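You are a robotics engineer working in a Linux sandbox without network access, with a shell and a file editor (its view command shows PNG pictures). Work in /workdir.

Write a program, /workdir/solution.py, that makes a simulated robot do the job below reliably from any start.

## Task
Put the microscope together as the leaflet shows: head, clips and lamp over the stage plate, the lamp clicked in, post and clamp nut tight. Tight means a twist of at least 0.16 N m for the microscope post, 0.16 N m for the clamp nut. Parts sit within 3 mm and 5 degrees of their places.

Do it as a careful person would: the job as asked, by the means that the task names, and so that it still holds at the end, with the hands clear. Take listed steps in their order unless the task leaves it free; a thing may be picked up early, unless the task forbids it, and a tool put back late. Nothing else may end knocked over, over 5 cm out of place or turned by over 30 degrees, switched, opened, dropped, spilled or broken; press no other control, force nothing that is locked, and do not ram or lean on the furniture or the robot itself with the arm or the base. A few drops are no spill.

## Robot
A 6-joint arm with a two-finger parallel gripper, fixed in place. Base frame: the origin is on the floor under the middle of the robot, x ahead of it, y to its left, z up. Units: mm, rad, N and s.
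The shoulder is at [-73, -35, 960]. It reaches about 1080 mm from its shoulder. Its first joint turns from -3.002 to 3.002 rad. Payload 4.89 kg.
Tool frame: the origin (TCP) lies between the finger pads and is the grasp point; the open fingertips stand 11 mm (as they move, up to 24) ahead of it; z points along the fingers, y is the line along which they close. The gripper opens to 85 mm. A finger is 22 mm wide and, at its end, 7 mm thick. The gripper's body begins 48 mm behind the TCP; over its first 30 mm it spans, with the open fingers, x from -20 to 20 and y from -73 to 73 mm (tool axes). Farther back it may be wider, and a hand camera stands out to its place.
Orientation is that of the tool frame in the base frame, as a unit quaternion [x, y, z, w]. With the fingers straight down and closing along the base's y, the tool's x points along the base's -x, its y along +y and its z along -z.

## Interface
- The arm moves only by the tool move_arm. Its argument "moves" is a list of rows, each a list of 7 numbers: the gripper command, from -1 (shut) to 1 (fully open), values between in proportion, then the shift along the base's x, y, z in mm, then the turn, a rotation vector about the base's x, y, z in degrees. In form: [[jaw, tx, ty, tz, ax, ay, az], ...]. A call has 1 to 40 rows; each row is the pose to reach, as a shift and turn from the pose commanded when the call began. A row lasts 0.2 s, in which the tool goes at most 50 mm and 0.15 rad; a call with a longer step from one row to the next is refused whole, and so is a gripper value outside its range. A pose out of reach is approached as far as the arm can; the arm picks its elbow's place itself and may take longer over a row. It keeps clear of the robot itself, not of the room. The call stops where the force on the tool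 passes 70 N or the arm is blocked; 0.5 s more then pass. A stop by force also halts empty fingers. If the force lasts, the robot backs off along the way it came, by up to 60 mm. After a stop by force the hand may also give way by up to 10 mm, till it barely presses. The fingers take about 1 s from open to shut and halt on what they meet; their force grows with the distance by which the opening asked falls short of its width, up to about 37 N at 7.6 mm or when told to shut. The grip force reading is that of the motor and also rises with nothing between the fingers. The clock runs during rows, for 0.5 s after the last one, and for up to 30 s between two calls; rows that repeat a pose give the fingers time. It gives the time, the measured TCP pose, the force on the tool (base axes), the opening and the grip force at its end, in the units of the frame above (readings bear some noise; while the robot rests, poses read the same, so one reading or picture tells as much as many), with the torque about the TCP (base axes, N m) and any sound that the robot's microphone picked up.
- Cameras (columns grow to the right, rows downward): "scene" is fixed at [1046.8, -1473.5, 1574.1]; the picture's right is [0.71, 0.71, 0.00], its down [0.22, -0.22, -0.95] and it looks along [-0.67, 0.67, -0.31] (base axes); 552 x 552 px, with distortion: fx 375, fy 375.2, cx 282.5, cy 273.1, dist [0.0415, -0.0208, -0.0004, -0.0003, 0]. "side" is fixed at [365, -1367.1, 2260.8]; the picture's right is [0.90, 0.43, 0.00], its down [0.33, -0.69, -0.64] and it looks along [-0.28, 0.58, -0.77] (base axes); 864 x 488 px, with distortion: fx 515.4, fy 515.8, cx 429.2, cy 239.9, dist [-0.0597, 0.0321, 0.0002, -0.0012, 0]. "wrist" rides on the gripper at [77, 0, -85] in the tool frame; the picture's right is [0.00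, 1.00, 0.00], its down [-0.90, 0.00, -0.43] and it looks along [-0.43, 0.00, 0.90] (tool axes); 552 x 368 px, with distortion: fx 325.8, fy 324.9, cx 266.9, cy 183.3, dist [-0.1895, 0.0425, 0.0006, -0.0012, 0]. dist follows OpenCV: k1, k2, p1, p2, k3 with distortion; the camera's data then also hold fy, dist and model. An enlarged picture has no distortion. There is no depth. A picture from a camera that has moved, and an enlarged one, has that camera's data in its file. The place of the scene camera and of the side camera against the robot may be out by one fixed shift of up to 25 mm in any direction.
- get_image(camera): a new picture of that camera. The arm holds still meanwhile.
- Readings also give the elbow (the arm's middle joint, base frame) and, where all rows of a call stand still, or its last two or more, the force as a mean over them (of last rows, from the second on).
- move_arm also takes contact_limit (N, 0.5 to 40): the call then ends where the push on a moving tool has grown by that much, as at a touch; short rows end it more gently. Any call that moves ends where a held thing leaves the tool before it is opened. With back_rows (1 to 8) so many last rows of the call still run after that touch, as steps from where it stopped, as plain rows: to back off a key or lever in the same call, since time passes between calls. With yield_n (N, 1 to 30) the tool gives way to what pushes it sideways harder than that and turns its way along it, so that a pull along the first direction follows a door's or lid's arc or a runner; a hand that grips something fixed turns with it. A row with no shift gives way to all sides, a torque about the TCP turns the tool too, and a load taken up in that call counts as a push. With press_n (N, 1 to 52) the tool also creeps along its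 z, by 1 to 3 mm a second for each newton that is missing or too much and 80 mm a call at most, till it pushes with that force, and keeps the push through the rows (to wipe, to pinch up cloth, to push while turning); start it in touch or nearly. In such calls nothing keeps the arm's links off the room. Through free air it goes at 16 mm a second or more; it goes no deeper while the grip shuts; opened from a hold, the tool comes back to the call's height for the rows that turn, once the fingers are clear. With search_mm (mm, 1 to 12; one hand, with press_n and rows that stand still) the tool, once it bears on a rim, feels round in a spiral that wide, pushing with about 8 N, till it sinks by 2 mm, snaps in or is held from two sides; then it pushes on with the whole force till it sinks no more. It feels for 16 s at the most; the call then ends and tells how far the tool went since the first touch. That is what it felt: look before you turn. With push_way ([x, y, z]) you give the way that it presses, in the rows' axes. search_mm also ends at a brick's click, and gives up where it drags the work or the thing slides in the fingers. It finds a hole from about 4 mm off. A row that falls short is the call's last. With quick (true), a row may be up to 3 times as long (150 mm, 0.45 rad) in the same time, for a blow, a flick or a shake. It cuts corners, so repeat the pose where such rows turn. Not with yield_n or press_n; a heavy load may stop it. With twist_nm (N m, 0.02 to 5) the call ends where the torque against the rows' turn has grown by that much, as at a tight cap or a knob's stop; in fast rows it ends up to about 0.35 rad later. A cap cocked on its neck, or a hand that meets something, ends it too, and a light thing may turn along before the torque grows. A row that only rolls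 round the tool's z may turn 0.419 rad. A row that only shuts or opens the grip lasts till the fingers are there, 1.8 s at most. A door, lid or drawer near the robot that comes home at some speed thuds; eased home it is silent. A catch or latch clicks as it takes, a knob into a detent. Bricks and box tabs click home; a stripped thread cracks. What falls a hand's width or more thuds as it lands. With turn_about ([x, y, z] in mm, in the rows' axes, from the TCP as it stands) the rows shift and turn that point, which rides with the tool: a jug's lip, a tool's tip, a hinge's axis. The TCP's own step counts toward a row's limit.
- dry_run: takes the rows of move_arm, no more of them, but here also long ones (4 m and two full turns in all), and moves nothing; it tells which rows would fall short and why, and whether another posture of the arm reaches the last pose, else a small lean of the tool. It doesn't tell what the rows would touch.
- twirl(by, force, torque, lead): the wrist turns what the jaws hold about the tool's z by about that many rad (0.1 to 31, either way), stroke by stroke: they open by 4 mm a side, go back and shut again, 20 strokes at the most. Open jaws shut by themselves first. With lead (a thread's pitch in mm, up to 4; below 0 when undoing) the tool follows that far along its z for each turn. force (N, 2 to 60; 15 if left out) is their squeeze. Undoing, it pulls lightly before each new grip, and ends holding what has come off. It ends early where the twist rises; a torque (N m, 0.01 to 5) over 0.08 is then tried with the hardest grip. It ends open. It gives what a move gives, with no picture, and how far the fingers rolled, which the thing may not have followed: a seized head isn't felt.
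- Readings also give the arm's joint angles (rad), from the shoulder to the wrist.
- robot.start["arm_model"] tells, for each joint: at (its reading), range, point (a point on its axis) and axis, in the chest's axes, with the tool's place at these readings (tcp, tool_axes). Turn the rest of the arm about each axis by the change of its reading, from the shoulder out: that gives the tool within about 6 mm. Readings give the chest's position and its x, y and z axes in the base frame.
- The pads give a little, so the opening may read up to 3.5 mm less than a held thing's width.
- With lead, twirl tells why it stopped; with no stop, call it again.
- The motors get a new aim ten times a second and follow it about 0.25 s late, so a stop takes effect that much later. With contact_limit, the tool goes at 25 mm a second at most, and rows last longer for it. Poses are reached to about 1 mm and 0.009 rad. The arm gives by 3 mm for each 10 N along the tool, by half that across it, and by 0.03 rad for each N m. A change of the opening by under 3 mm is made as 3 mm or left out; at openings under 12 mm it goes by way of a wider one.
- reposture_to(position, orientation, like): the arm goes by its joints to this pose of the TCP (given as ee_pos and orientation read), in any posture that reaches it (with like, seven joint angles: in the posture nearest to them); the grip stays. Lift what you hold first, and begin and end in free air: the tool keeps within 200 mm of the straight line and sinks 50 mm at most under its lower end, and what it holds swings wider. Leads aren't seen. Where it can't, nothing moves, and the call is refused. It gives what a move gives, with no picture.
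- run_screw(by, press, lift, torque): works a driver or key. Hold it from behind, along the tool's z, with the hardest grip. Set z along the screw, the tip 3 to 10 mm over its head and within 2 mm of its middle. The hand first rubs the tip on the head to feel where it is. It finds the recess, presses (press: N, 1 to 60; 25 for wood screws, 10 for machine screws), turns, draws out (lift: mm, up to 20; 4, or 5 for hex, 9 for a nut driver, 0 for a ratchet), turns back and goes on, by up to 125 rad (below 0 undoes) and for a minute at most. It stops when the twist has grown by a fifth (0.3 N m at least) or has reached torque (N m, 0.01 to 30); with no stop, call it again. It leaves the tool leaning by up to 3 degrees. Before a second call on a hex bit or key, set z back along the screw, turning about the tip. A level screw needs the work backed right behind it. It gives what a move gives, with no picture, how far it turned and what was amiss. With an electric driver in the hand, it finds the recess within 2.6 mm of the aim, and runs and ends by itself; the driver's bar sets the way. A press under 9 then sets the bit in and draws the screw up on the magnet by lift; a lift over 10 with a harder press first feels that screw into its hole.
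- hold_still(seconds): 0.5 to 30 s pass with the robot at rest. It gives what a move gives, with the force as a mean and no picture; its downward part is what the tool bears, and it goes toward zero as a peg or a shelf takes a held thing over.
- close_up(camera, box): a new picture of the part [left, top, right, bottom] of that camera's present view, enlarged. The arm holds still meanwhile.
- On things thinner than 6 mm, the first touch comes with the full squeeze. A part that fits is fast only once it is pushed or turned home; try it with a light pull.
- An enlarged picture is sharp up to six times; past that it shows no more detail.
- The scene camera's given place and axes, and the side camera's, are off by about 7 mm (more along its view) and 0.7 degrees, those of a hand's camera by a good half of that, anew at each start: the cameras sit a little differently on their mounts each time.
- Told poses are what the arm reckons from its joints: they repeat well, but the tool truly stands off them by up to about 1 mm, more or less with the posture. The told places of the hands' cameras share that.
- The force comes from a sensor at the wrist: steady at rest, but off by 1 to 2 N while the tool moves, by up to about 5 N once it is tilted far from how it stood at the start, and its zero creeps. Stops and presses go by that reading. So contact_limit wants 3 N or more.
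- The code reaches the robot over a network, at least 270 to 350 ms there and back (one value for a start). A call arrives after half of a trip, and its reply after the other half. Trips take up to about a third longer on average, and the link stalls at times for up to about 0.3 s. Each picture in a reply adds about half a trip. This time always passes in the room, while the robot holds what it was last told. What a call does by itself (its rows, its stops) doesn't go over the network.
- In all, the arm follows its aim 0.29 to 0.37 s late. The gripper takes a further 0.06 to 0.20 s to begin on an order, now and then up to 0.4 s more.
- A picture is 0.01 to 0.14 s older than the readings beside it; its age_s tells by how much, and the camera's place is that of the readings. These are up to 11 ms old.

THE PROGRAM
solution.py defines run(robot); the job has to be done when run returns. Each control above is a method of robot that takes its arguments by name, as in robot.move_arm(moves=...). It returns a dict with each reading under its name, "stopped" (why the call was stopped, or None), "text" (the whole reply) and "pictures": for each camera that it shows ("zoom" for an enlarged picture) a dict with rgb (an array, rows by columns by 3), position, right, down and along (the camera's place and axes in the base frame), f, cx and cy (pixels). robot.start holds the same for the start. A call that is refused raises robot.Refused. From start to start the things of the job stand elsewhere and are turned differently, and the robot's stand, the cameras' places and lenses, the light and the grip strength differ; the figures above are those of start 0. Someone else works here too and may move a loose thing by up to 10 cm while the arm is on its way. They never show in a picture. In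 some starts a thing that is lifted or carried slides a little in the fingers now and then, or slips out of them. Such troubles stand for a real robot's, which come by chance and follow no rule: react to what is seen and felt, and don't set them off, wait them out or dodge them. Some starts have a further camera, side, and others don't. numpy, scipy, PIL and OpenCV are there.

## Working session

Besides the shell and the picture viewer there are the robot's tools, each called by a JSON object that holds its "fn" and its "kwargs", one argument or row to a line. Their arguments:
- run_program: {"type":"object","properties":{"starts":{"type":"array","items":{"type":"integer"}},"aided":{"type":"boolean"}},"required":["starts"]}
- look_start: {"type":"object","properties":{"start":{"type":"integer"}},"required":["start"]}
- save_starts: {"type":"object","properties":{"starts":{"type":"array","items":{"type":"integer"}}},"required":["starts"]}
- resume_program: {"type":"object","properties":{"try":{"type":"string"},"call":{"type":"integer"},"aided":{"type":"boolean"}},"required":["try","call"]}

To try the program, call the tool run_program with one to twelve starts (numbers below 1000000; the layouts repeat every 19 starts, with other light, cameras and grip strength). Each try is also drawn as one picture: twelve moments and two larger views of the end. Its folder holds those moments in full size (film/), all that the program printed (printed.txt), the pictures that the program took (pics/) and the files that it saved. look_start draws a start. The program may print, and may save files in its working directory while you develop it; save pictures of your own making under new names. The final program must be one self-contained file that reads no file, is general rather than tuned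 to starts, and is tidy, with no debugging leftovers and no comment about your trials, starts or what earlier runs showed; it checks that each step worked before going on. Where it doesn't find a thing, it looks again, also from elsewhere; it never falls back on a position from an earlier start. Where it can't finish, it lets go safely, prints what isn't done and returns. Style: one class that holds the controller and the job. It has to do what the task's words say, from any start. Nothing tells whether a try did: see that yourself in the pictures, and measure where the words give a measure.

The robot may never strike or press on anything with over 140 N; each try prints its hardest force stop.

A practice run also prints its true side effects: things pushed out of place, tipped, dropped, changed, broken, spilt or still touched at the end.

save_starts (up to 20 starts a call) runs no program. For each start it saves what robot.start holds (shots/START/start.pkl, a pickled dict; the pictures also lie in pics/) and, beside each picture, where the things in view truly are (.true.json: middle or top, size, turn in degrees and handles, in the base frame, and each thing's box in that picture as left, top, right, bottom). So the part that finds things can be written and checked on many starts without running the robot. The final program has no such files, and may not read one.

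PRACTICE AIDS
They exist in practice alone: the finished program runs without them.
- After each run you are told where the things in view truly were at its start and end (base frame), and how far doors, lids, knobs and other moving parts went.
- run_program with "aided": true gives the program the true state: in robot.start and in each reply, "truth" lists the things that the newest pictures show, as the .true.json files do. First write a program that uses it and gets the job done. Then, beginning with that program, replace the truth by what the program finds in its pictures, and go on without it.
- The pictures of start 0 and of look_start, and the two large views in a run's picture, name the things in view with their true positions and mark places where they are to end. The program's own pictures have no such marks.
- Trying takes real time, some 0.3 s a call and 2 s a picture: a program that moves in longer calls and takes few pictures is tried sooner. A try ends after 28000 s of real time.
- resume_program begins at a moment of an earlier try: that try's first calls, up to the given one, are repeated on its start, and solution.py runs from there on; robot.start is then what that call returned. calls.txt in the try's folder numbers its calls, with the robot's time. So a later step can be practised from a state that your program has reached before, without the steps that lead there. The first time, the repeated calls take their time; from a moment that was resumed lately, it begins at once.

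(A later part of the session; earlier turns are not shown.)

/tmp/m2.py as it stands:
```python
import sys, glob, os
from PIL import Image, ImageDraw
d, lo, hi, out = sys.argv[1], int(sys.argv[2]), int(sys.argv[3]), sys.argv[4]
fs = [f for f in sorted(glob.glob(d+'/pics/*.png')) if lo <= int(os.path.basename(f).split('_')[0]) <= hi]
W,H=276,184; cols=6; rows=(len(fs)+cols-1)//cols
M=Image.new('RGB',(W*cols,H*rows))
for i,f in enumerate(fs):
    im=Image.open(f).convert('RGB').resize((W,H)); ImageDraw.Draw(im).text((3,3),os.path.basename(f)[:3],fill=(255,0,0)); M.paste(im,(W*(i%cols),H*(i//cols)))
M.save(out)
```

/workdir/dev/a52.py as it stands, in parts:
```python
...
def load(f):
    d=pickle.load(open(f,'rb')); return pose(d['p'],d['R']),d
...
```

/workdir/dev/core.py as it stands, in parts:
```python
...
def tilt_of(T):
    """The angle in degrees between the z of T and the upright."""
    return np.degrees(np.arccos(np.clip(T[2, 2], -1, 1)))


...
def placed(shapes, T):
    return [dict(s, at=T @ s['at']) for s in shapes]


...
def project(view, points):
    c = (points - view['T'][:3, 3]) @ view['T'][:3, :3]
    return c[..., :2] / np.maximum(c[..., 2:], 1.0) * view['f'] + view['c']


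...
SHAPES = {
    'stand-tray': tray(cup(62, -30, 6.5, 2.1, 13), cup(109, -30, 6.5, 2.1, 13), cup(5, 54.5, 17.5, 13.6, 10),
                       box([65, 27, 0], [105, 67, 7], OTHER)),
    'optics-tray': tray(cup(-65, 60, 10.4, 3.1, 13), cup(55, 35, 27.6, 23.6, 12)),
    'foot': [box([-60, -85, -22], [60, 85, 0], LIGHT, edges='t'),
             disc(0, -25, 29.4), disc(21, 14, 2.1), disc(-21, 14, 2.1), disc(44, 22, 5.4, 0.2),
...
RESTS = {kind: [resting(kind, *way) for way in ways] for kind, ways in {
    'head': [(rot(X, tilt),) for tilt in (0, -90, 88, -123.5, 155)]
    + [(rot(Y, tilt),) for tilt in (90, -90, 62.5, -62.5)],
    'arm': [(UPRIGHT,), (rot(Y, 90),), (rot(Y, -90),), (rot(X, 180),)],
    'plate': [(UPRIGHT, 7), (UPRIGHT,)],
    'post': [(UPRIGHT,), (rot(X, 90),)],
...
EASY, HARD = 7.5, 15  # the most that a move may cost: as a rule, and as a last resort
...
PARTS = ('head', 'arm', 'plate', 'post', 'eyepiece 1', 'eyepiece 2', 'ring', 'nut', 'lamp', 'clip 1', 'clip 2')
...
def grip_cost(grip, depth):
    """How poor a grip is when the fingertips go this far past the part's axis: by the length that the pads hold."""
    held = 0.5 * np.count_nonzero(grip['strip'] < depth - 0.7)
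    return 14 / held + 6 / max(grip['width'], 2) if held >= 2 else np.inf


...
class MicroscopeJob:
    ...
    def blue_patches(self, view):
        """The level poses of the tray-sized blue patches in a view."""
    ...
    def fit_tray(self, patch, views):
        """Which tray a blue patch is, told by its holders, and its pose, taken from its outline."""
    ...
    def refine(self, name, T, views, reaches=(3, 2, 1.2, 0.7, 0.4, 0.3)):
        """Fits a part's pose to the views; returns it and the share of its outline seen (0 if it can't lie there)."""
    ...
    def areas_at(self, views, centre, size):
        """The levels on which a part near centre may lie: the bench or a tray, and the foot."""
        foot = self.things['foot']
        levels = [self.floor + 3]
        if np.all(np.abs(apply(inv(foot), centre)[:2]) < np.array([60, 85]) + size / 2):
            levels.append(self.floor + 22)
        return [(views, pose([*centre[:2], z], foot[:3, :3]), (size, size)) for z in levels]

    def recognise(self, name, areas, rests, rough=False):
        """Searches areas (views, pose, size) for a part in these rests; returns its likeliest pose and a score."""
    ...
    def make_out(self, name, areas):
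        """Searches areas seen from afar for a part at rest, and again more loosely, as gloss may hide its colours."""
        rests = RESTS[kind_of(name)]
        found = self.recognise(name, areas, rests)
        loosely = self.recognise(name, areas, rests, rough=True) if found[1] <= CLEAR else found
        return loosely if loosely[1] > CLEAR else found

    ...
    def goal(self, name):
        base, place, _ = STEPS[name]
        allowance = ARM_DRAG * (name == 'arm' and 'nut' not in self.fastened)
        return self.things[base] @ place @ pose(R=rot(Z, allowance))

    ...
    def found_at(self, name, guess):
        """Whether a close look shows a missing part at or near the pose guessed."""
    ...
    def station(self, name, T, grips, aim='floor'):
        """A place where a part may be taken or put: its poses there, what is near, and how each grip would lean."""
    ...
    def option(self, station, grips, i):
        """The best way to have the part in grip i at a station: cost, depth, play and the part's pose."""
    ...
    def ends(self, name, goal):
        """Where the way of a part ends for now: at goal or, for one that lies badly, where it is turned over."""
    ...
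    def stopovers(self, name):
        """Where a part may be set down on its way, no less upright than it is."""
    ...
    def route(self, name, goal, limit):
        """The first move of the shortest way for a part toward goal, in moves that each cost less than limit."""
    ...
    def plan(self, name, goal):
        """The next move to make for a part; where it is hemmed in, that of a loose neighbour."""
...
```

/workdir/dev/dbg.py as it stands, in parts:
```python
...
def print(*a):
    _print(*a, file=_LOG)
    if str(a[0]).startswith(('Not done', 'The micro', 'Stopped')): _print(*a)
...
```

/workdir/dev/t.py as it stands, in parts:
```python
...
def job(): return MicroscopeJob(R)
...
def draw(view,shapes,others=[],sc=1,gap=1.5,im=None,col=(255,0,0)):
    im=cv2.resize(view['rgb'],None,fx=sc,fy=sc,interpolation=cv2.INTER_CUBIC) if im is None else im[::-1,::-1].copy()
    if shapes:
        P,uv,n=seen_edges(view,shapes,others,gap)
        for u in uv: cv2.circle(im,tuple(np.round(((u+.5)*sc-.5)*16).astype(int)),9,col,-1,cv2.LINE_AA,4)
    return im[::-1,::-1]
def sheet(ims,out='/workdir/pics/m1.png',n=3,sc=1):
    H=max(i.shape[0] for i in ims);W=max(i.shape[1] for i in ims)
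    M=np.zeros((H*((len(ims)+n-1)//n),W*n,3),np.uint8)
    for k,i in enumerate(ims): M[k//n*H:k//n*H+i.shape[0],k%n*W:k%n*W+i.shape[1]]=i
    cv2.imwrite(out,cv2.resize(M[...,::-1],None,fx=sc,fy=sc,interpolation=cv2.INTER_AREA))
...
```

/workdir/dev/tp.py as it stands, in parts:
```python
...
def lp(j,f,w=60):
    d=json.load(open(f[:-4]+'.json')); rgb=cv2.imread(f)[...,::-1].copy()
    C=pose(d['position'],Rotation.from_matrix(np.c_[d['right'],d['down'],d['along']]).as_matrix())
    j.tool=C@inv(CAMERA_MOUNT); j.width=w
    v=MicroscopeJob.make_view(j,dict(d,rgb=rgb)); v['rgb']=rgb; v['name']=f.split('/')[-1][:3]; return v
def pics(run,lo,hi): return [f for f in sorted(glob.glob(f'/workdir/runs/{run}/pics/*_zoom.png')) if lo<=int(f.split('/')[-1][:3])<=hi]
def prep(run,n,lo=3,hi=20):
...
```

```bash
cd /workdir; sed -n 1351,1832p solution.py
```

```text
                        blind = self.blocks_sight(station['cloud'], tool, apply(P, MIDDLES[kind]))
                        ways.append((lean + 6 / spare + 0.1 * self.posture(tool)[0][3] ** 2 + 1.5 * blind, P))
            best = (np.inf, (np.inf, 0, 0, None))
            for (cost, P), (play, risk) in itertools.product(sorted(ways, key=lambda way: way[0]), PLAYS):
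                if cost + risk + grip['least'] < best[0] - 0.1:
                    near = np.vstack([station['cloud'], apply(P, CLOUDS[kind][::2])])
                    depth = min(self.room(P @ grip['G'], grip['width'], play, near), grip['depth'])
                    if cost + risk + grip_cost(grip, depth) < best[0]:
                        best = (cost + risk + grip_cost(grip, depth), (cost + risk, depth, play, P))
            station['known'][i] = best[1]
        return station['known'][i]

    def link(self, a, b, grips, limit):
        """The best move of a part from station a to b in one grip, if there is one that costs less than limit."""
        bounds = a['lean'].min(axis=1) + b['lean'].min(axis=1) + [grip['least'] for grip in grips]
        best = None
        for i in np.argsort(bounds):
            if bounds[i] >= limit - 0.3:
                break
            take = self.option(a, grips, i)
            if take[0] + b['lean'][i].min() + grip_cost(grips[i], take[1]) < limit:
                put = self.option(b, grips, i)
                depth = min(take[1], put[1])
                cost = take[0] + put[0] + grip_cost(grips[i], depth)
                if cost < limit:
                    limit = cost
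                    best = dict(grips[i], name=b['name'], aim=b['aim'], cost=cost, G=grips[i]['G'] @ pose(depth * Z),
                                depth=depth, take=take[3], take_play=take[2], put=put[3], put_play=put[2])
        return best

    def lay_bys(self, name, rests, shun=None):
        """Poses in which a part may be set down, in these rests, at the freest spot of each tray."""
        kind, cloud = kind_of(name), self.obstacles(name)[::2]
        poses = []
        for tray_pose in (self.things[tray_name] for tray_name in TRAYS if tray_name in self.things):
            spots = apply(tray_pose, list(itertools.product(range(-100, 101, 10), range(-60, 61, 10), [0])))
            gaps = np.linalg.norm(spots[:, None, :2] - cloud[:, :2], axis=2)
            free = (gaps - 0.4 * (cloud[:, 2] - self.floor)).min(axis=1)
            far = np.maximum(0, np.linalg.norm((spots - self.shoulder)[:, :2], axis=1) - 720)
            if shun is not None:
                free[np.linalg.norm((spots - shun)[:, :2], axis=1) < 125] = -np.inf
            best = spots[np.argmax(free - far / 5)]
            for rest in rests if free.max() > -np.inf else ():
                alike = kind in ROUND and abs(rest[2, 2]) > 0.99
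                poses += [pose(best, rot(Z, yaw)) @ rest for yaw in range(0, 360, 360 if alike else 30)]
        plan = KDTree(cloud[:, :2])
        return [P for P in poses if plan.query(apply(P, CLOUDS[kind][::3])[:, :2])[0].min() > 6]

    def ends(self, name, goal):
        """Where the way of a part ends for now: at goal or, for one that lies badly, where it is turned over."""
        kind, tilt = kind_of(name), tilt_of(self.things[name])
        if kind == 'clip' and tilt > 125:
            return [(P, 'flip') for P in self.lay_bys(name, [pose(-28 * Y) @ resting(kind, rot(X, FLIP_ANGLE), 6)])]
        if kind in TOPPLES and tilt > TOPPLES[kind][0]:
            return [(P, 'floor') for P in self.lay_bys(name, TOPPLES[kind][1])]
        return [(goal, 'goal')]

    def stopovers(self, name):
        """Where a part may be set down on its way, no less upright than it is."""
        rests = [rest for rest in floor_rests(kind_of(name)) if rest[2, 2] > self.things[name][2, 2] - 0.2]
        places = [(P, 'floor') for P in self.lay_bys(name, rests)]
        if name == 'lamp' and 'optics-tray' in self.things:
            holder = self.things['optics-tray'] @ pose(LAMP_HOLDER)
            places += [(holder @ pose(R=rot(Z, yaw)), 'holder') for yaw in range(0, 360, 30)]
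        return places

    def route(self, name, goal, limit):
        """The first move of the shortest way for a part toward goal, in moves that each cost less than limit."""
        grips = self.grips(kind_of(name), self.things[name], limit > EASY)
        ends = [self.station(name, P, grips, aim) for P, aim in self.ends(name, goal)]
        reached = [(0.0, self.station(name, self.things[name], grips), None)]
        best, total = None, np.inf
        for count in range(1 if self.locked(name) else 4):
            if count == 1:
                unreached = [self.station(name, P, grips, aim) for P, aim in self.stopovers(name)]
            if count:
                before, reached = sorted(reached, key=lambda way: way[0]), []
                for (cost, a, first), b in itertools.product(before, unreached):
                    move = not b['reached'] and self.link(a, b, grips, min(limit, total - 2))
                    if move:
                        b['reached'] = True
                        reached.append((cost + move['cost'] + 2 * (b['aim'] == 'holder'), b, first or move))
            for (cost, a, first), end in itertools.product(reached, ends):
                move = self.link(a, end, grips, min(limit, total - cost - 0.2))
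                if move:
                    best, total = first or move, cost + move['cost']
            if total < (np.inf if count else 7):
                break
        return best

    def aside(self, name, shun, limit):
        """A move that sets a part down, as it lies, well away from the point shun, if there is one."""
        kind, T = kind_of(name), self.things[name]
        grips = self.grips(kind, T, limit > EASY)
        start, best = self.station(name, T, grips), None
        rests = [rest for rest in floor_rests(kind) if abs(rest[2, 2] - T[2, 2]) < 0.2]
        for P in self.lay_bys(name, rests + [resting(kind, T[:3, :3], 2)] * (limit > EASY), shun):
            bound = best['cost'] - 0.2 if best else limit + 1.5
            best = self.link(start, self.station(name, P, grips), grips, bound) or best
        return best

    def plan(self, name, goal):
        """The next move to make for a part; where it is hemmed in, that of a loose neighbour."""
        move = self.route(name, goal, EASY)
        if move:
            return move
        here = self.cloud(name)[::4]
        gaps = {other: np.linalg.norm(self.cloud(other)[::4, None] - here, axis=2).min()
                for other in self.loose() if other != name}
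        neighbours = sorted((other for other in gaps if gaps[other] < 60), key=gaps.get)
        for others in [[other] for other in neighbours] + [neighbours] * (len(neighbours) > 1):
            hidden = {other: self.things.pop(other) for other in others}
            helps = self.route(name, goal, EASY)
            self.things.update(hidden)
            for other in others if helps else ():
                self.locate(other)
                move = self.aside(other, here.mean(axis=0), EASY)
                if move:
                    return move
        move = self.route(name, goal, HARD)
        if not move and not self.locked(name):
            move = self.aside(name, here.mean(axis=0), HARD)
        if not move:
            raise Trouble('there is no way to grip it', weight=2)
        return move

    # ---------------------------------------------------------------- handling

    def portrait(self, kind, T):
        return self.picture(apply(T, MIDDLES[kind]), RADII[kind] + 8)

    def in_hand(self, enough):
        """The held part's pose in the tool as a picture shows it, and how much of its outline was seen."""
        kind = kind_of(self.held)
        view = self.portrait(kind, self.tool @ self.grasp)
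        pads = pose((tip(self.width) - 6) * Z)
        sag = -self.tool[2, :3] * [1, 0, 1]
        others = self.shapes_near(self.tool[:3, 3], 130, [self.held])
        best = (self.grasp, -1.0)
        for slide, turn in itertools.product((0, 4, 8, 13, -4, 19), (0, 10, -10, 22, -22, 40, -40)):
            guess = self.tool @ pose(slide * sag) @ pads @ pose(R=rot(Y, turn)) @ inv(pads) @ self.grasp
            T, support = fit(SHAPES[kind], guess, [view], others, slack=(3, 0.3, 3, 0.7, 7, 2), axes=self.tool[:3, :3],
                             pivot=apply(inv(self.grasp), pads[:3, 3]), wobble=0.01)[:2]
            if support > best[1] + 0.03:
                best = (inv(self.tool) @ T, support)
            if best[1] > enough:
                break
        return best

    def check_grasp(self):
        """Looks whether the held part has slid in the fingers, and allows for that."""
        before, support_before = self.seen_grasp
        now, support = self.in_hand(support_before - 0.12)
        distance, angle = apart(kind_of(self.held), now, before)
        if support < 0.3:
            raise Trouble('it does not lie in the fingers as it should')
        if distance > 1.2 or angle > 2.5:
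            self.grasp, self.seen_grasp = now @ inv(before) @ self.grasp, (now, support)

    def pick(self, move):
        """Grips a part, after a last look at it from just before the fingers."""
        name, kind = move['name'], kind_of(move['name'])
        self.set_jaws(move['width'] + 2 * move['take_play'])
        start = self.backed(move['take'] @ move['G'])
        self.travel(start)
        view = self.portrait(kind, move['take'])
        T, support = self.refine(name, move['take'], [view], (1.5, 1, 0.6, 0.4))
        blockers = self.shapes_near(self.middle(name), 110, [name])
        in_sight = np.mean(cast(blockers, view['T'][:3, 3], self.cloud(name)[::10])[0] > 0.99) > 0.6
        if in_sight and (support < 0.4 or apart(kind, T, move['take'])[0] > 4.5):
            raise Trouble('it has been moved')
        T = self.refine(name, move['take'], self.views[name] + [view], (1, 0.6, 0.4, 0.3))[0]
        grip = pose(apply(T, MIDDLES[kind]) - apply(move['take'], MIDDLES[kind])) @ move['take'] @ move['G']
        self.move(grip, step=10, contact_limit=6)
        if np.linalg.norm(self.tool[:3, 3] - grip[:3, 3]) > 2.5:
            self.move(start, step=10)
            raise Trouble('the fingers met something on their way to it')
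        self.set_jaws(0)
        least = move['width'] - 4 if move['firm'] else 0.25 * move['width']
        if not least < self.width < move['width'] + (2 if move['aim'] == 'goal' else 5):
            self.release(move['width'] + 2 * move['take_play'])
            raise Trouble('the fingers did not close on it as they should')
        self.held, self.held_width, self.free_force = name, self.width, self.force
        self.grasp = pose(-Y * (inv(self.tool) @ grip)[1, 3]) @ inv(self.tool) @ T
        self.seen_grasp = self.in_hand(0.55)
        if self.seen_grasp[1] < 0.5 or np.any(np.greater(apart(kind, self.seen_grasp[0], self.grasp), (2.5, 4))):
            self.seen_grasp = (self.grasp, 0.7)

    def lift(self, axis, height):
        """Draws the held part along axis; one that is stuck is let go where it was."""
        start = self.tool
        if not self.move(pose(height * axis) @ start, step=6, contact_limit=20):
            self.move(start, step=6)
            self.release(self.width + 8)
            raise Trouble('it does not come free')

    def release(self, width):
        """Takes the load off what is held, opens to this width and backs away."""
        if self.held:
            self.move(pose(0.2 * (self.force - self.free_force)) @ self.tool, settle=1)
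            self.shift(self.held, self.tool @ self.grasp)
            self.held = None
        self.set_jaws(width)
        self.move(self.backed(self.tool), step=12)

    def left(self, place, axis):
        """How far the held part still is above this place."""
        return ((self.tool @ self.grasp)[:3, 3] - place[:3, 3]) @ axis

    def lower(self, place, axis, depth, short=0.0, base=None):
        """Brings the held part over place and down along axis till it is no more than short above it."""
        if base:
            in_base = inv(self.things[base]) @ place
        self.travel(pose((depth + 20) * axis) @ place @ inv(self.grasp))
        for search in (3, 5, 7):
            self.check_grasp()
            if base:
                if not self.base_stands(base):
                    raise Trouble(f'the {base} has been moved')
                place = self.things[base] @ in_base
            self.free_force = self.force
            end = place @ inv(self.grasp)
            way = self.between(self.tool, pose((depth + 14) * axis) @ end, 5)
            self.follow(way + self.between(way[-1], pose(-(1 if base else 4) * axis) @ end, 5), contact_limit=5)
            for way_in in (dict(seconds=7), dict(search_mm=search)):
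                if depth and self.left(place, axis) > short + (1.8 if short else 3):
                    self.jolted = True
                    self.press(axis, 8, **way_in)
            if self.left(place, axis) < short + (3 if depth else 6):
                return
            self.lift(axis, depth + 20 - self.left(place, axis))
        raise Trouble('it does not go into its place')

    def straighten(self, name):
        """Turns the held part in its seat till it points the right way; the head takes the arm round with it."""
        T = self.things[name] = self.tool @ self.grasp
        end = about(T[:3, 3], self.askew(name)) @ self.tool
        if name == 'head' and abs(error := self.askew('arm')) > 1:
            post, play = self.things['arm'][:3, 3], np.copysign(TUBE_PLAY if self.bears(name) else HEAD_PLAY, error)
            self.move(about(post, error + play) @ about(T[:3, 3], -play) @ end, step=1, turn=0.015)
            end, self.things['arm'] = about(post, error) @ end, about(post, error) @ self.things['arm']
        if kind_of(name) == 'clip' and self.off_plate(name):
            for stop in (self.tool, end):
                self.move(pose(3 * Z) @ stop, step=1, turn=0.03)
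        self.move(end, step=1, turn=0.015)

    def brush(self, name):
        """Turns a seated clip by dragging its leaf with the shut fingertips."""
        T, error = self.things[name], self.askew(name)
        motion = about(T[:3, 3], error + np.copysign(LEAF_PLAY, error))
        self.set_jaws(0)
        above = pose(8 * Z) @ self.fingertips_on(apply(T, LEAF), motion)
        self.travel(self.backed(above))
        if self.move(above, step=10, contact_limit=5):
            self.move(pose(-12 * Z) @ above, step=1, contact_limit=3)
            self.move(motion @ self.tool, step=1, turn=0.03, press_n=3, push_way=[0, 0, -1])
            self.things[name], self.jolted = about(T[:3, 3], error) @ T, True
            self.move(pose(8 * Z) @ self.tool, step=4)
        self.move(self.backed(self.tool), step=12)

    def click_in(self):
        for force in (26, 36):
            if 'lamp' not in self.fastened:
                self.press(Z, force)

    def tighten(self, aim, width):
        """Turns what is between the jaws on in small steps, with the hardest grip; returns the highest twist felt."""
        zero, twist = self.reply['wrist_torque'][2], 0.0
        self.set_jaws(0)
        for count in range(26):
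            self.move(self.tool @ pose(R=rot(Z, 2.7)), turn=0.03, settle=1)
            twist = max(twist, self.reply['wrist_torque'][2] - zero)
            if twist > aim or count > 7 and twist < SNUG:
                break
        self.set_jaws(width)
        return twist

    def spin(self, by, attempt=0):
        """Twirls what is between the jaws down its thread with a light grip; True once it is snug."""
        squeeze, twist = 12 + 4 * attempt, SNUG + 0.025 * attempt
        self.command(self.robot.twirl, by=min(by, 31), force=squeeze, torque=twist, lead=PITCH)
        self.jaw = self.width / 42.5 - 1
        return 'torque asked' in self.reply['text']

    def run_nut_down(self, centred, width):
        """Spins the nut nearly home and eases it on, so that it doesn't jerk the arm round; True once it is snug."""
        left = NUT_RUN
        for _ in range(6):
            if self.spin(left):
                return True
            left -= abs(self.reply['fingers rolled'])
            if left < 0.2:
                break
        self.move(pose(self.tool[:3, 3], centred[:3, :3] @ rot(Z, -50)))
        self.set_jaws(0)
        snug = not self.move(self.tool @ pose(R=rot(Z, 120)), turn=0.04, twist_nm=SNUG)
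        self.set_jaws(width)
        return snug

    def screw_in(self, name, width):
        """Spins a part that stands on its thread down with a light grip, and then tightens it."""
        T = self.things[name] = self.tool @ self.grasp
        self.held = None
        centred = pose([*T[:2, 3], self.tool[2, 3]], swing(self.tool[:3, 2], -Z) @ self.tool[:3, :3])
        if np.linalg.norm((centred - self.tool)[:3, 3]) > 2 or self.tool[2, 2] > -np.cos(np.radians(2)):
            self.set_jaws(width)
            self.move(centred, step=3)
        snug, attempt = name == 'nut' and self.run_nut_down(centred, width), 0
        for _ in range(9):
            if snug or self.spin(31, attempt):
                self.move(pose(self.tool[:3, 3], centred[:3, :3]))
                if self.tighten(TIGHT[name], width) > ENOUGH:
                    self.fastened.add(name)
                    break
                snug, attempt = False, attempt + 1
        self.things[name] = pose([*T[:2, 3], self.goal(name)[2, 3]], self.goal(name)[:3, :3])

    def flip(self, start):
        """Rights a clip that hangs leaf down in the fingers by drawing the leaf's tip over the tray."""
        self.travel(pose(12 * Z) @ start @ inv(self.grasp))
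        self.check_grasp()
        knob = 6 * Z
        flat = start[:3, :3] @ rot(X, -FLIP_ANGLE)
        first = start @ inv(self.grasp)
        upright = turn_between(pose(), pose(R=swing(first[:3, 2], -Z)))
        stops = [first]
        for angle in np.linspace(FLIP_ANGLE, 16, 18):
            height = -((CLOUDS['clip'] - knob) @ rot(X, angle).T)[:, 2].min()
            drawn = 56 * (np.cos(np.radians(angle)) - np.cos(np.radians(FLIP_ANGLE)))
            centre = np.r_[(apply(start, knob) + drawn * flat[:, 1])[:2], self.floor + 3.5 + height]
            R = rotvec(upright * np.clip((48 - angle) / 28, 0, 1)) @ first[:3, :3]
            stops.append(pose(centre, R) @ pose(-apply(self.grasp, knob)))
        self.free_force = self.force
        way = [T for a, b in zip([self.tool] + stops, stops) for T in self.between(a, b, 5, 0.07)]
        self.follow(way, contact_limit=18)
        self.grasp = inv(self.tool) @ pose(centre, flat @ rot(X, 16)) @ pose(-knob)

    # ---------------------------------------------------------------- the job

    def carry(self, move, engaged):
        """Lifts the part just gripped and brings it to where the move puts it."""
        name, aim = move['name'], move['aim']
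        base, _, depth = STEPS[name]
        self.lift(self.goal(name)[:3, 2] if engaged else Z, depth + 10 if engaged else 18)
        if aim == 'goal':
            place = pose(-PLATE_DROP * Z * (name == 'plate')) @ move['put']
            self.lower(place, place[:3, 2], depth, SHORT.get(name, 0), base)
        elif aim == 'flip':
            self.flip(move['put'])
        else:
            self.lower(move['put'], Z, depth * (aim == 'holder'))

    def advance(self, wanted):
        """Makes the next move toward fitting a part; returns the name of the part that was handled."""
        if kind_of(wanted) == 'clip' and 'lamp' in self.fitted and self.seated(wanted):
            if self.corrections[wanted] < 3 or not self.off_plate(wanted):
                self.brush(wanted)
                return wanted
        if wanted == 'arm' and 'head' in self.fitted:
            wanted = 'head'
            self.locate(wanted)
        move = self.plan(wanted, pose(PLATE_DROP * Z * (wanted == 'plate')) @ self.goal(wanted))
        name = move['name']
        engaged = self.engaged(name)
        in_seat = self.locked(name) or move['aim'] == 'goal' and (engaged if name in FASTENED else self.seated(name))
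        width = move['width'] + 2 * move['put_play']
        try:
            self.pick(move)
            if not in_seat:
                self.carry(move, engaged)
            elif name not in SCREWED:
                self.straighten(name)
        except Trouble:
            self.failed_grips.append(move['take'] @ move['G'])
            self.put_back(move, in_seat)
            raise
        try:
            if name == 'lamp' and in_seat:
                self.click_in()
            elif name in SCREWED and move['aim'] == 'goal':
                self.screw_in(name, width)
        finally:
            self.release(width)
        return name

    def set_down(self):
        """Lowers what is held till something bears it."""
        self.free_force = self.force
        self.move(pose(-Z * (self.tool[2, 3] - self.floor)) @ self.tool, step=5, contact_limit=5)

    def put_back(self, move, in_seat):
        """Sets what is still held down on its lay-by or where it was taken from, or failing that below the hand."""
        if self.held and not in_seat:
            with contextlib.suppress(Trouble):
                self.travel(pose(35 * Z) @ move['put' if move['aim'] == 'floor' else 'take'] @ inv(self.grasp))
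            if self.held:
                self.set_down()
        if self.held:
            self.release(move['width'] + 2 * move['take_play'])

    def install(self, name):
        """Works on one step of the leaflet till pictures show it done; returns the counts of moves and mishaps."""
        moves = mishaps = 0
        self.failed_grips = []
        reviewed = name not in self.things or self.engaged(name)
        while moves < 14 and mishaps < 10:
            try:
                if not reviewed:
                    reviewed = True
                    self.review(name)
                if self.jolted:
                    self.check_foot()
                self.locate(name)
                if self.sits(name):
                    return moves, mishaps
                if not self.engaged(name):
                    self.fitted.discard(name)
                elif name in self.fastened or name not in FASTENED:
                    self.corrections[name] = min(3, self.corrections[name] + 1)
                if self.bears(name) and not self.seated(name):
                    raise Trouble('it seems out of its seat, but another part is on it', weight=4)
                if STEPS[name][0] != 'foot':
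                    self.measure(STEPS[name][0])
                handled = self.advance(name)
                moves += 1
                if handled != name:
                    self.locate(handled)
            except Trouble as trouble:
                print(f'{name}: {trouble}')
                self.jolted = True
                mishaps += trouble.weight
        raise Trouble(f'the {name} could not be fitted')

    def find_work(self):
        for _ in range(3):
            foot = self.search_foot()
            if foot is not None:
                self.things['foot'] = foot
                if self.calibrate():
                    self.survey()
                    return
                self.camera_error = pose()
        raise Trouble('the microscope foot cannot be found')

    def assemble(self):
        """Takes the leaflet's steps in their order, and goes back to any that an inspection calls into doubt."""
        for _ in range(4 * len(STEPS)):
            name = next((name for name in STEPS if name not in self.done), None)
            if name is None:
                return
            try:
                moves, mishaps = self.install(name)
            except Trouble:
                if name not in self.fitted and not self.locked(name):
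                    raise
                self.doubtful.append(name)
                moves = mishaps = 0
            self.done.append(name)
            self.fitted.add(name)
            if moves and name in ('nut', 'head') and 'arm' in self.done:
                self.done.remove('arm')
            if mishaps or moves and (name in CHECKPOINTS or 'head' in self.fitted and name != 'eyepiece 1'):
                self.inspect()
        raise Trouble('the parts do not stay in their places')

    def run(self):
        try:
            self.find_work()
            self.assemble()
        except Trouble as trouble:
            print(f'Stopped: {trouble}.')
        with contextlib.suppress(Trouble):
            if self.held:
                self.set_down()
                self.release(self.width + 12)
            self.move(self.raised(self.tool, self.floor + 350))
        undone = [name for name in STEPS if name not in self.done or name in self.doubtful]
        print(f'Not done: {", ".join(undone)}.' if undone else 'The microscope is assembled.')


def run(robot):
    MicroscopeJob(robot).run()
```

```bash
cd /workdir/dev; cat tp.py; ls; cat final.py | head -40; tail -5 /workdir/runs/067_start270/calls.txt; nproc
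```

```text
from t import *
def lp(j,f,w=60):
    d=json.load(open(f[:-4]+'.json')); rgb=cv2.imread(f)[...,::-1].copy()
    C=pose(d['position'],Rotation.from_matrix(np.c_[d['right'],d['down'],d['along']]).as_matrix())
    j.tool=C@inv(CAMERA_MOUNT); j.width=w
    v=MicroscopeJob.make_view(j,dict(d,rgb=rgb)); v['rgb']=rgb; v['name']=f.split('/')[-1][:3]; return v
def pics(run,lo,hi): return [f for f in sorted(glob.glob(f'/workdir/runs/{run}/pics/*_zoom.png')) if lo<=int(f.split('/')[-1][:3])<=hi]
def prep(run,n,lo=3,hi=20):
    j=job(); j.camera_error=pose()
    vs=[lp(j,f,85) for f in pics(run,lo,hi)]
    F,s,cam,sh=fit(SHAPES['foot'],true_foot(n),vs,reaches=(16,12,12,8,8,5,5,3,3,2,2,1.2,.8,.5,.3,.3),slack=(20,20,20,.01,.01,5),camera=pose())
    print('cal',s,F[:3,3],yaw(F),len(vs))
    j.camera_error=cam; j.things={'foot':F}; j.floor=F[2,3]-22
    vs=[lp(j,f,85) for f in pics(run,lo,hi)]
    P=apply(F,[[[45,-40,0],[-45,-40,0],[-40,40,0],[0,25,0],[35,50,0]]])
    j.white=np.median([sample(v['image'],project(v,P)) for v in vs],axis=(0,1,2))/[1,.97,.88]
    return j
a1.py
a10.py
a11.py
a12.py
a13.py
a14.py
a15.py
a16.py
a17.py
a18.py
a19.py
a2.py
a20.py
a21.py
a22.py
a23.py
a24.py
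a25.py
a26.py
a27.py
a28.py
a28b.py
a29.py
a3.py
a30.py
a31.py
a32.py
a33.py
a34.py
a35.py
a36.py
a37.py
a38.py
a39.py
a4.py
a40.py
a41.py
a42.py
a43.py
a44.py
a45.py
a46.py
a47.py
a48.py
a49.py
a5.py
a50.py
a51.py
a52.py
a53.py
a54.py
a55.py
a6.py
a7.py
a8.py
a9.py
bak
bak10
bak11
bak12
bak5
bak6
bak7
bak8
bak9
base.py
cal2.pkl
core.py
ctl_1.py
ctl_2.py
ctl_3.py
ctl_4.py
ctl_5.py
dbg.py
ds.sh
e1.py
e10.py
e11.py
e12.py
e2.py
e3.py
e4.py
e5.py
e6.py
e7.py
e8.py
e9.py
ed.py
f1.py
f2.py
f3.py
f4.py
f5.py
fails.py
final.py
geo.py
guard.py
lg.sh
mk.sh
mont.py
o1.txt
o2.txt
p1.py
parts.py
pr.sh
r0.py
r1.py
r10.py
r11.py
r12.py
r13.py
r14.py
r15.py
r2.py
r3.py
r4.py
r5.py
r6.py
r7.py
r7a.py
r8.py
r8a.py
r9.py
sm.sh
st.py
t.py
things0.pkl
things1.pkl
things11.pkl
things15.pkl
things16.pkl
things3.pkl
things5.pkl
things6.pkl
things7.pkl
things9.pkl
tools.py
tp.py
tw.sh
vw.py
"""Builds the tidy program from the dev sources."""
import re, glob
src = ''.join(open(f).read() for f in ['geo.py', 'parts.py'] + sorted(glob.glob('ctl_*.py')))
src = src.replace("""    def note(self, *a):
        pass

""", "")
src = re.sub(r'(?m)^ *self\.note\(.*\n', '', src)
a = """            if not self.things:
                self.find_work()
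"""
assert a in src
src = src.replace(a, "            self.find_work()\n")
src += "\n\ndef run(robot):\n    MicroscopeJob(robot).run()\n"
assert 'note' not in src
compile(src, 'solution.py', 'exec')
open('../solution.py', 'w').write(src)
print(len(src.split('\n')), 'lines; longest', max(map(len, src.split('\n'))))
250 696.8 s move_arm
251 697.1 s close_up
252 702.1 s move_arm
253 702.5 s close_up
254 721.2 s move_arm
2
```

```bash
cd /workdir/dev; cat t.py; cat mk.sh; cat r0.py; cat dbg.py | head -60; ls /workdir/shots | tr '\n' ' '; ls /workdir/runs/067_start270/pics | grep png | tail -40 | tr '\n' ' '; cat a55.py; cat r15.py
```

```text
from core import *
import pickle, glob, time
np.set_printoptions(suppress=True,precision=2,linewidth=200)
class R: start=pickle.load(open('/workdir/shots/0/start.pkl','rb'))
def job(): return MicroscopeJob(R)
def ld(j,f,err=False):
    d=pickle.load(open(f,'rb')); j.tool=pose(d['p'],d['R']); j.width=d['w']
    if err: j.camera_error=d['err']
    v=MicroscopeJob.make_view(j,d['pic']); v['rgb']=d['pic']['rgb']; v['ee']=j.tool; v['name']=f.split('/')[-1][:-4]; v['truth']=d.get('truth'); return v
def draw(view,shapes,others=[],sc=1,gap=1.5,im=None,col=(255,0,0)):
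    im=cv2.resize(view['rgb'],None,fx=sc,fy=sc,interpolation=cv2.INTER_CUBIC) if im is None else im[::-1,::-1].copy()
    if shapes:
        P,uv,n=seen_edges(view,shapes,others,gap)
        for u in uv: cv2.circle(im,tuple(np.round(((u+.5)*sc-.5)*16).astype(int)),9,col,-1,cv2.LINE_AA,4)
    return im[::-1,::-1]
def sheet(ims,out='/workdir/pics/m1.png',n=3,sc=1):
    H=max(i.shape[0] for i in ims);W=max(i.shape[1] for i in ims)
    M=np.zeros((H*((len(ims)+n-1)//n),W*n,3),np.uint8)
    for k,i in enumerate(ims): M[k//n*H:k//n*H+i.shape[0],k%n*W:k%n*W+i.shape[1]]=i
    cv2.imwrite(out,cv2.resize(M[...,::-1],None,fx=sc,fy=sc,interpolation=cv2.INTER_AREA))
def lab(im,t):
    im=im.copy(); cv2.putText(im,str(t),(4,18),0,0.6,(255,255,0),2); return im
def yaw(T): return np.degrees(np.arctan2(T[1,0],T[0,0]))
FOOT={0:(286,696),1:(251,661),11:(251,661),2:(357,555),3:(357,555),4:(357,626),7:(357,626),5:(322,661),10:(322,661),14:(322,661),6:(545,290),8:(322,590),9:(322,732),12:(251,590),15:(251,590),13:(286,555),16:(595,340)}
def true_foot(n): n%=19; return pose([*FOOT[n],762],rot(Z,-90 if n in (6,16) else -45))
import json
def truth(n):
    out=[]
    for f in glob.glob(f'/workdir/shots/{n%19}/pics/*.true.json'):
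        for x in json.load(open(f))['things']:
            if not any(o['name']==x['name'] and o['centre']==x['centre'] for o in out): out.append(x)
    return out
def cal(j,n,run='008'):
    j.camera_error=pose()
    vs=[ld(j,f) for f in sorted(glob.glob(f'/workdir/runs/{run}_start{n}/v*_F.pkl'))]
    T,s,cam,sh=fit(SHAPES['foot'],true_foot(n),vs,reaches=(12,8,5,3,2,1.2,.8,.5,.3,.3),slack=(20,20,20,.01,.01,5),camera=pose())
    j.camera_error=cam; j.foot=T
    return T
def views(j,n,tag,run='008'): return [ld(j,f) for f in sorted(glob.glob(f'/workdir/runs/{run}_start{n}/v*_{tag}.pkl'))]
def setup(j,n,run='008'):
    F=cal(j,n,run); j.things={'foot':F}; j.floor=F[2,3]-22
    P=apply(F,[[45,-40,0],[-45,-40,0],[-40,40,0],[0,25,0],[35,50,0]])
    j.white=np.median([sample(v['image'],project(v,P)[None])[0] for v in views(j,n,'F',run)],axis=(0,1))/[1,.97,.88]
    j.log=[]
    return F
cd /workdir/dev; cat geo.py parts.py ctl_*.py > core.py; cat core.py "$@" > ../solution.py


def run(robot):
    Dbg(robot).run()


import pickle, os, glob, time
np.set_printoptions(suppress=True, precision=1, linewidth=220)
_STD = ('time_s','ee_pos','orientation','contact_force','wrist_torque','gripper_width','grasp_force','joint angles','elbow','chest position','chest axes',"joints allow a turn about the tool's z of", 'truth', 'mean force')
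_LOG = open('log.txt', 'w', buffering=1); _print = print
def print(*a):
    _print(*a, file=_LOG)
    if str(a[0]).startswith(('Not done', 'The micro', 'Stopped')): _print(*a)
class Count:
    def __init__(s, r): s.r = r; s.n = 0; s.start = r.start; s.Refused = r.Refused
    def __getattr__(s, k):
        f = getattr(s.r, k)
        def g(**kw):
            s.n += 1
            try: return f(**kw)
            except s.Refused as e:
                print(f'[{s.n}] REFUSED', k, e); raise
        return g
def rel(A, B):
    D = inv(A) @ B
    return f'{D[:3,3]} {np.degrees(turn_between(pose(), D))}'
class Dbg(MicroscopeJob):
    tag = ''
    def __init__(s, robot, state=None):
        robot = Count(robot)
        if state is None: super().__init__(robot)
        else:
            d = pickle.load(open(state, 'rb')); s.robot = robot; robot.n = d.pop('n'); reply = d.pop('reply')
            s.corrections = dict.fromkeys(STEPS, 0); s.failed_grips, s.doubtful, s.jolted = [], [], False; s.fitted = set(d['done']); s.__dict__.update(d); s.views = {}; MicroscopeJob.take(s, reply)
    def save(s, t):
        d = {k: v for k, v in s.__dict__.items() if k not in ('robot', 'views')}; d['n'] = s.robot.n; d['reply'] = {k: v for k, v in s.reply.items() if k != 'pictures'}
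        pickle.dump(d, open(f's{s.robot.n:03d}.pkl', 'wb')); print(f'== [{s.robot.n}] t={s.reply["time_s"]:.0f} {t}')
    def make_view(s, shot):
        v = super().make_view(shot)
        pickle.dump(dict(pic=shot, p=s.tool[:3,3], R=s.tool[:3,:3], q=None, w=s.width, err=s.camera_error, things=dict(s.things), held=s.held, grasp=s.grasp, white=s.white, done=list(s.done), floor=s.floor), open(f'v{s.robot.n:03d}{s.tag}.pkl','wb'))
        return v
    def take(s, reply):
        super().take(reply)
        ex = [x for x in reply['text'].split('\n') if x.split(':')[0] not in _STD and 'changed by as much as was asked' not in x]
        if ex and getattr(s.robot, 'n', 0): print(f'   [{s.robot.n}] w={s.width} F={s.force}', ' | '.join(ex)[:300])
    def note(s, what, name, *a):
        n = s.robot.n
        if what == 'step': s.tag = '_' + name.replace(' ', ''); return s.save(name)
        if what == 'plan':
            g = name; lean = [np.degrees(np.arccos(min(1, -(P @ g['G'])[2,2]))) for P in (g['take'], g['put'])]
            return print(f'[{n}] plan', g['name'], g['aim'], 'cost %.1f lean (%.0f %.0f) w %.0f held %.1f play %s %s' % (g['cost'], *lean, g['width'], .5*np.sum(g['strip'] < g['depth']-.7), g['take_play'], g['put_play']))
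        v, T = a[:2]
        if T is None: return print(f'[{n}]', what, name, v)
        if len(a) > 2:
            ref = a[2]
            if what in ('grasp', 'shut'):
                m = MIDDLES[kind_of(name)]; txt = f'{apply(T, m) - apply(ref, m)} {np.degrees(turn_between(ref, T))} w={s.width}'
            else: txt = rel(ref, T) + f' F={s.force}'
        else:
            txt = (rel(s.things[name], T) if name in s.things else '') + f' at {apply(T, MIDDLES[kind_of(name)])} tilt {np.degrees(np.arccos(min(1, T[2,2]))):.0f}'
            if what == 'inspect' or what == 'measure' and s.engaged(name): txt = 'GOAL ' + rel(s.goal(name), T)
        print(f'[{n}] {what} {name} {v:.2f}', txt)
0 1 10 100 1001 101 102 103 104 105 106 107 108 109 11 110 111 112 113 114 115 116 117 118 119 12 120 121 122 123 124 125 126 127 128 129 13 130 131 132 133 134 135 136 137 138 139 14 140 141 142 143 144 145 146 147 148 149 15 150 151 152 153 154 155 156 157 158 159 16 160 161 162 163 164 165 166 167 168 169 17 170 171 172 173 174 175 176 177 178 179 18 19 2 20 3 30 38 4 5 5003 6 7 777777 8 9 211_zoom.png 214_zoom.png 216_zoom.png 218_zoom.png 220_zoom.png 223_zoom.png 225_zoom.png 227_zoom.png 229_zoom.png 231_zoom.png 234_zoom.png 236_zoom.png 238_zoom.png 240_zoom.png 242_zoom.png 245_zoom.png 247_zoom.png 249_zoom.png 251_zoom.png 253_zoom.png 256_zoom.png 258_zoom.png 260_zoom.png 262_zoom.png 264_zoom.png 266_zoom.png 269_zoom.png 271_zoom.png 273_zoom.png 275_zoom.png 277_zoom.png 279_zoom.png 281_zoom.png 284_zoom.png 286_zoom.png 288_zoom.png 290_zoom.png 292_zoom.png 294_zoom.png 296_zoom.png from t import *
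j=job(); d=pickle.load(open('/workdir/runs/057_start236/s435.pkl','rb')); d.pop('reply'); d.pop('n'); j.__dict__.update(d); j.width=0
F=j.things['foot']; z=unit([.64,.64,-.42]); x=unit([.3,.3,.91]); x=unit(x-z*(x@z))
B=F@pose([-52.5,-51.5,44.8],np.c_[x,np.cross(z,x),z]); cl=j.obstacles()[::3]
w=j.way_out(B,cl); print(j.clearance(B,cl), w and [(inv(F)@U)[:3,3] for U in w])

def run(robot):
    j = Dbg(robot, STATE)
    name = 'clip 1'
    for k in range(6):
        j.locate(name)
        print('####', j.askew(name), j.gap(name))
        if j.sits(name): break
        try: j.advance(name)
        except Trouble as t: print("rig", t)
    j.locate(name)
    j.check_foot()
    j.move(j.raised(j.tool, j.floor + 350))
```

```bash
cd /workdir/dev; cat geo.py parts.py ctl_*.py > core.py; python3 /tmp/m2.py /workdir/runs/067_start270 0 52 /workdir/pics/m2.png; ls /workdir/runs/067_start270/pics | grep png | head -30 | tr '\n' ' '
```

```text
000_scene.png 000_side.png 000_wrist.png 002_zoom.png 005_zoom.png 007_zoom.png 010_zoom.png 012_zoom.png 015_zoom.png 017_zoom.png 020_zoom.png 023_zoom.png 025_zoom.png 028_zoom.png 030_zoom.png 033_zoom.png 036_zoom.png 039_zoom.png 042_zoom.png 044_zoom.png 047_zoom.png 051_zoom.png 055_zoom.png 059_zoom.png 060_zoom.png 067_zoom.png 070_zoom.png 072_zoom.png 075_zoom.png 077_zoom.png 
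```

View /workdir/pics/m2.png

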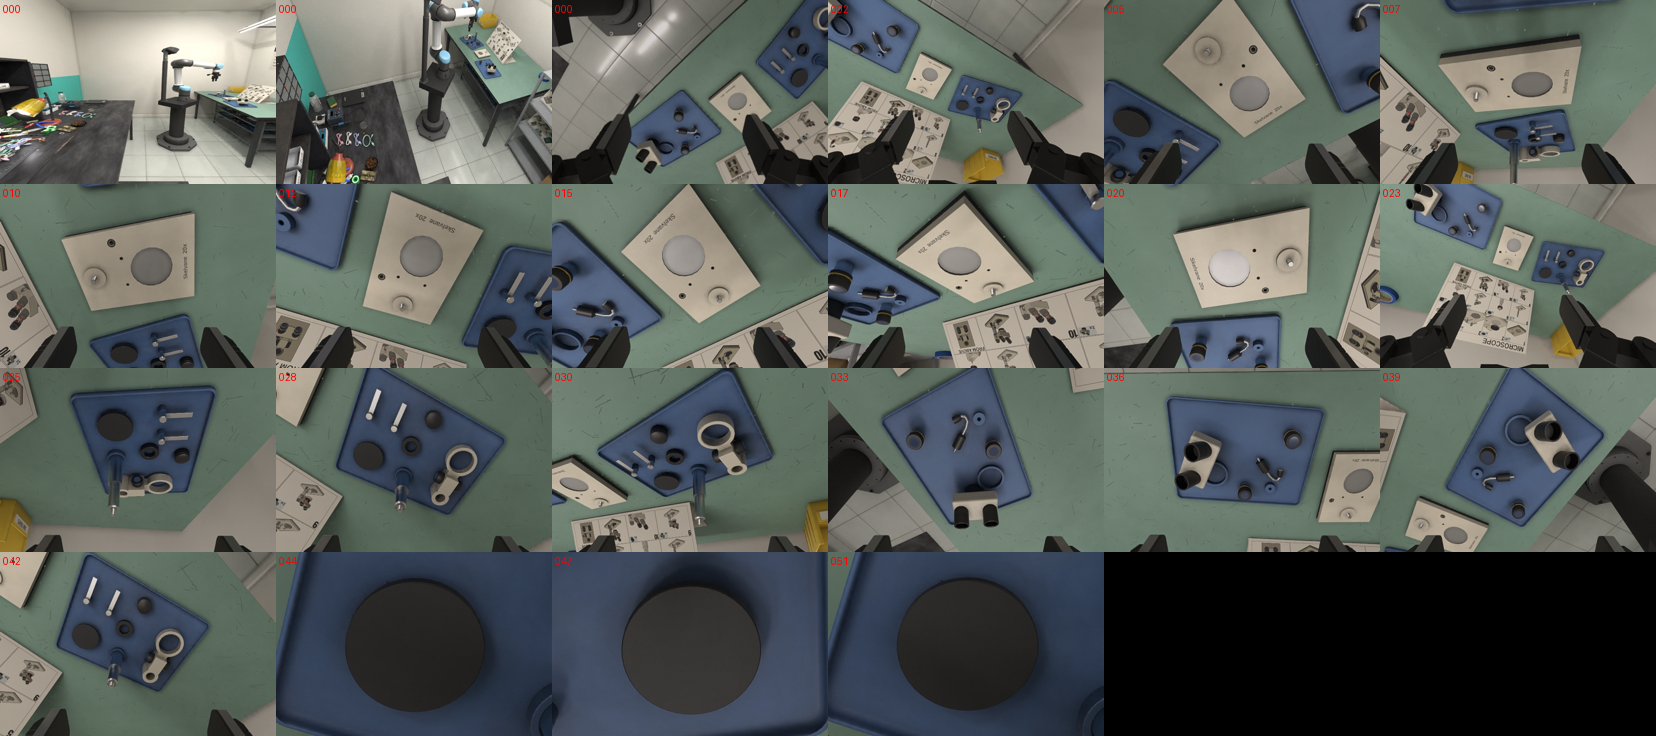

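```bash
cd /workdir/dev; cat > a56.py <<'E'
from tp import *
run='067_start270'
j=prep(run,270,3,20)
ov=lp(j,pics(run,23,23)[0],85)
areas=[]
sets=[[lp(j,f,85) for f in pics(run,25,30)],[lp(j,f,85) for f in pics(run,33,39)]]
for patch in j.blue_patches(ov):
    vs=min(sets,key=lambda vs: np.linalg.norm(project(vs[1],patch[:3,3])-vs[1]['c']))
    k,T=j.fit_tray(patch,vs); j.things[k]=T; areas.append((vs,T,(300,230))); print(k,T[:3,3])
for name in PARTS:
    T,s=j.make_out(name,areas); print(name,round(s,2),T[:3,3]); j.things[name]=T
j.things['plate']=j.goal('plate'); j.done=['plate']; j.fitted={'plate'}
vs=[lp(j,f,60) for f in pics(run,211,220)]
for n in ('clip 1','clip 2'):
    T,s=j.refine(n,j.things[n],vs[2:]); print(n,s)
pickle.dump({k:v for k,v in j.__dict__.items() if k not in('robot','reply')},open('w270.pkl','wb'))
E
time python3 a56.py
```

```text
cal 0.9680631160736084 [357.27 624.83 761.91] -44.972843827068985 7
stand-tray [169.1  811.3  743.91]
optics-tray [476.9  405.39 743.91]
head 0.73 [518.25 338.39 743.39]
arm 0.49 [131.6  899.02 743.7 ]
plate 0.82 [264.29 800.65 750.68]
post 0.62 [203.57 854.1  744.1 ]
eyepiece 1 0.78 [380.6  434.05 744.5 ]
eyepiece 2 0.74 [518.88 453.42 744.3 ]
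ring 0.62 [178.85 792.2  744.32]
nut 0.7 [132.3  748.76 744.34]
lamp 0.53 [454.39 431.6  752.84]
clip 1 0.8 [202.79 751.37 758.04]
clip 2 0.75 [240.78 725.71 757.91]
clip 1 0.2386312633752823
clip 2 0.8474223613739014
real	0m13.038s
user	0m13.417s
sys	0m0.199s
```

```bash
cd /workdir/dev; cat > a57.py <<'E'
from tp import *
run='067_start270'
j=job(); j.__dict__.update(pickle.load(open('w270.pkl','rb')))
vs=[lp(j,f,60) for f in pics(run,211,220)]
del j.things['clip 1']
T,s=j.recognise('clip 1',j.areas_at(vs[2:],np.array([190,697,749.]),64),RESTS['clip'])
T,s=j.refine('clip 1',T,vs); print(s,T,tilt_of(T)); j.things['clip 1']=T
pickle.dump({k:v for k,v in j.__dict__.items() if k not in('robot','reply')},open('w270b.pkl','wb'))
j.locate=lambda n:None
name='clip 1'
def show(m): return m and (m['name'],m['aim'],round(m['cost'],1),m['lean'],m['width'],m['take_play'],m['put_play'])
print('ends',len(j.ends(name,j.goal(name))),'stopovers',len(j.stopovers(name)))
for lim in (EASY,HARD,40):
    t=time.time(); print(lim,show(j.route(name,j.goal(name),lim)),time.time()-t)
grips=j.grips('clip',T,True)
a=j.station(name,T,grips)
o=sorted([(j.option(a,grips,i)[0]+grip_cost(grips[i],j.option(a,grips,i)[1]),i) for i in range(len(grips)) if a['lean'][i].min()<np.inf])
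print([(round(c,1),grips[i]['lean'],grips[i]['width']) for c,i in o[:15]])
try: print(show(j.plan(name,j.goal(name))))
except Trouble as t: print(t)
for hide in (['clip 2'],['nut'],['clip 2','nut']):
    h={k:j.things.pop(k) for k in hide}
    print(hide,len(j.ends(name,j.goal(name))),show(j.route(name,j.goal(name),EASY)),show(j.route(name,j.goal(name),HARD)))
    j.things.update(h)
E
time python3 a57.py
```

```text
0.5375277996063232 [[ -0.02  -0.63   0.77 177.55]
 [  0.02   0.77   0.63 710.98]
 [ -1.     0.03  -0.   749.61]
 [  0.     0.     0.     1.  ]] 90.09562730270369
ends 40 stopovers 57
7.5 None 1.1671240329742432
15 ('clip 1', 'floor', np.float64(8.9), np.float64(-135.0), 12, 2, 6) 2.332909107208252
40 ('clip 1', 'floor', np.float64(8.9), np.float64(-135.0), 12, 2, 6) 2.4752368927001953
[(np.float64(5.1), np.float64(97.5), 0.8), (np.float64(5.5), np.float64(-97.5), 0.8), (np.float64(6.2), np.float64(-67.5), 12), (np.float64(6.2), np.float64(-67.5), 12), (np.float64(6.6), np.float64(105.0), 0.8), (np.float64(6.9), np.float64(67.5), 12), (np.float64(6.9), np.float64(67.5), 12), (np.float64(6.9), np.float64(-105.0), 0.8), (np.float64(7.2), np.float64(90.0), 0.8), (np.float64(7.5), np.float64(-90.0), 0.8), (np.float64(8.6), np.float64(-135.0), 12), (np.float64(9.0), np.float64(60.0), 0.8), (np.float64(9.2), np.float64(-60.0), 0.8), (np.float64(9.3), np.float64(135.0), 12), (np.float64(9.3), np.float64(-127.5), 12)]
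('clip 1', 'floor', np.float64(8.9), np.float64(-135.0), 12, 2, 6)
['clip 2'] 44 None ('clip 1', 'floor', np.float64(9.0), np.float64(-135.0), 12, 2, 6)
['nut'] 48 None ('clip 1', 'floor', np.float64(9.0), np.float64(-135.0), 12, 2, 6)
['clip 2', 'nut'] 48 None ('clip 1', 'floor', np.float64(9.0), np.float64(-135.0), 12, 2, 6)
real	0m29.294s
user	0m26.828s
sys	0m2.630s
```

```bash
cd /workdir/dev; cat > a58.py <<'E'
from tp import *
run='067_start270'
j=job(); j.__dict__.update(pickle.load(open('w270b.pkl','rb')))
name='clip 1'
T0=j.things[name]
fs=pics(run,205,300); print([f.split('/')[-1][:3] for f in fs])
allv={f.split('/')[-1][:3]:lp(j,f,60) for f in fs}
def show(m): return m and (m['name'],m['aim'],round(m['cost'],1),m['lean'],m['width'],m['take_play'],m['put_play'])
vs=[allv[k] for k in ('211','214','216','218','220')]
ims=[draw(v,placed(SHAPES['clip'],T0)) for v in vs[:2]]
q=[vs[:2],vs[2:]]
j.look=lambda *a,**k: list(q.pop(0))
del j.things[name]
T,s=j.make_out(name,j.areas_at([allv[k] for k in ('205','207','209')],np.array([200,740,749.]),280)); print(s,T)
print(j.found_at(name,T)); T=j.things[name]; print(T,tilt_of(T),j.refine(name,T,vs)[1])
ims+=[draw(v,placed(SHAPES['clip'],T)) for v in vs[:2]]
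sheet(ims,n=2)
for lim in (EASY,HARD,40):
    t=time.time(); print(lim,show(j.route(name,j.goal(name),lim)),time.time()-t)
E
time python3 a58.py; python3 /tmp/m2.py /workdir/runs/067_start270 222 300 /workdir/pics/m2.png
```

```text
['205', '207', '209', '211', '214', '216', '218', '220', '223', '225', '227', '229', '231', '234', '236', '238', '240', '242', '245', '247', '249', '251', '253', '256', '258', '260', '262', '264', '266', '269', '271', '273', '275', '277', '279', '281', '284', '286', '288', '290', '292', '294', '296']
0.42561435336335235 [[ -0.06  -0.53  -0.85 185.47]
 [  0.1    0.84  -0.53 718.53]
 [  0.99  -0.11  -0.   746.88]
 [  0.     0.     0.     1.  ]]
True
[[ -0.19  -0.61   0.77 177.28]
 [ -0.1    0.79   0.61 709.67]
 [ -0.98   0.04  -0.21 750.81]
 [  0.     0.     0.     1.  ]] 102.2924540384794 0.5694972276687622
7.5 None 1.30281400680542
15 ('clip 1', 'floor', np.float64(5.4), np.float64(-142.5), 12, 3.5, 6) 0.9816179275512695
40 ('clip 1', 'floor', np.float64(5.4), np.float64(-142.5), 12, 3.5, 6) 1.1811175346374512
real	0m12.272s
user	0m11.836s
sys	0m0.611s
```

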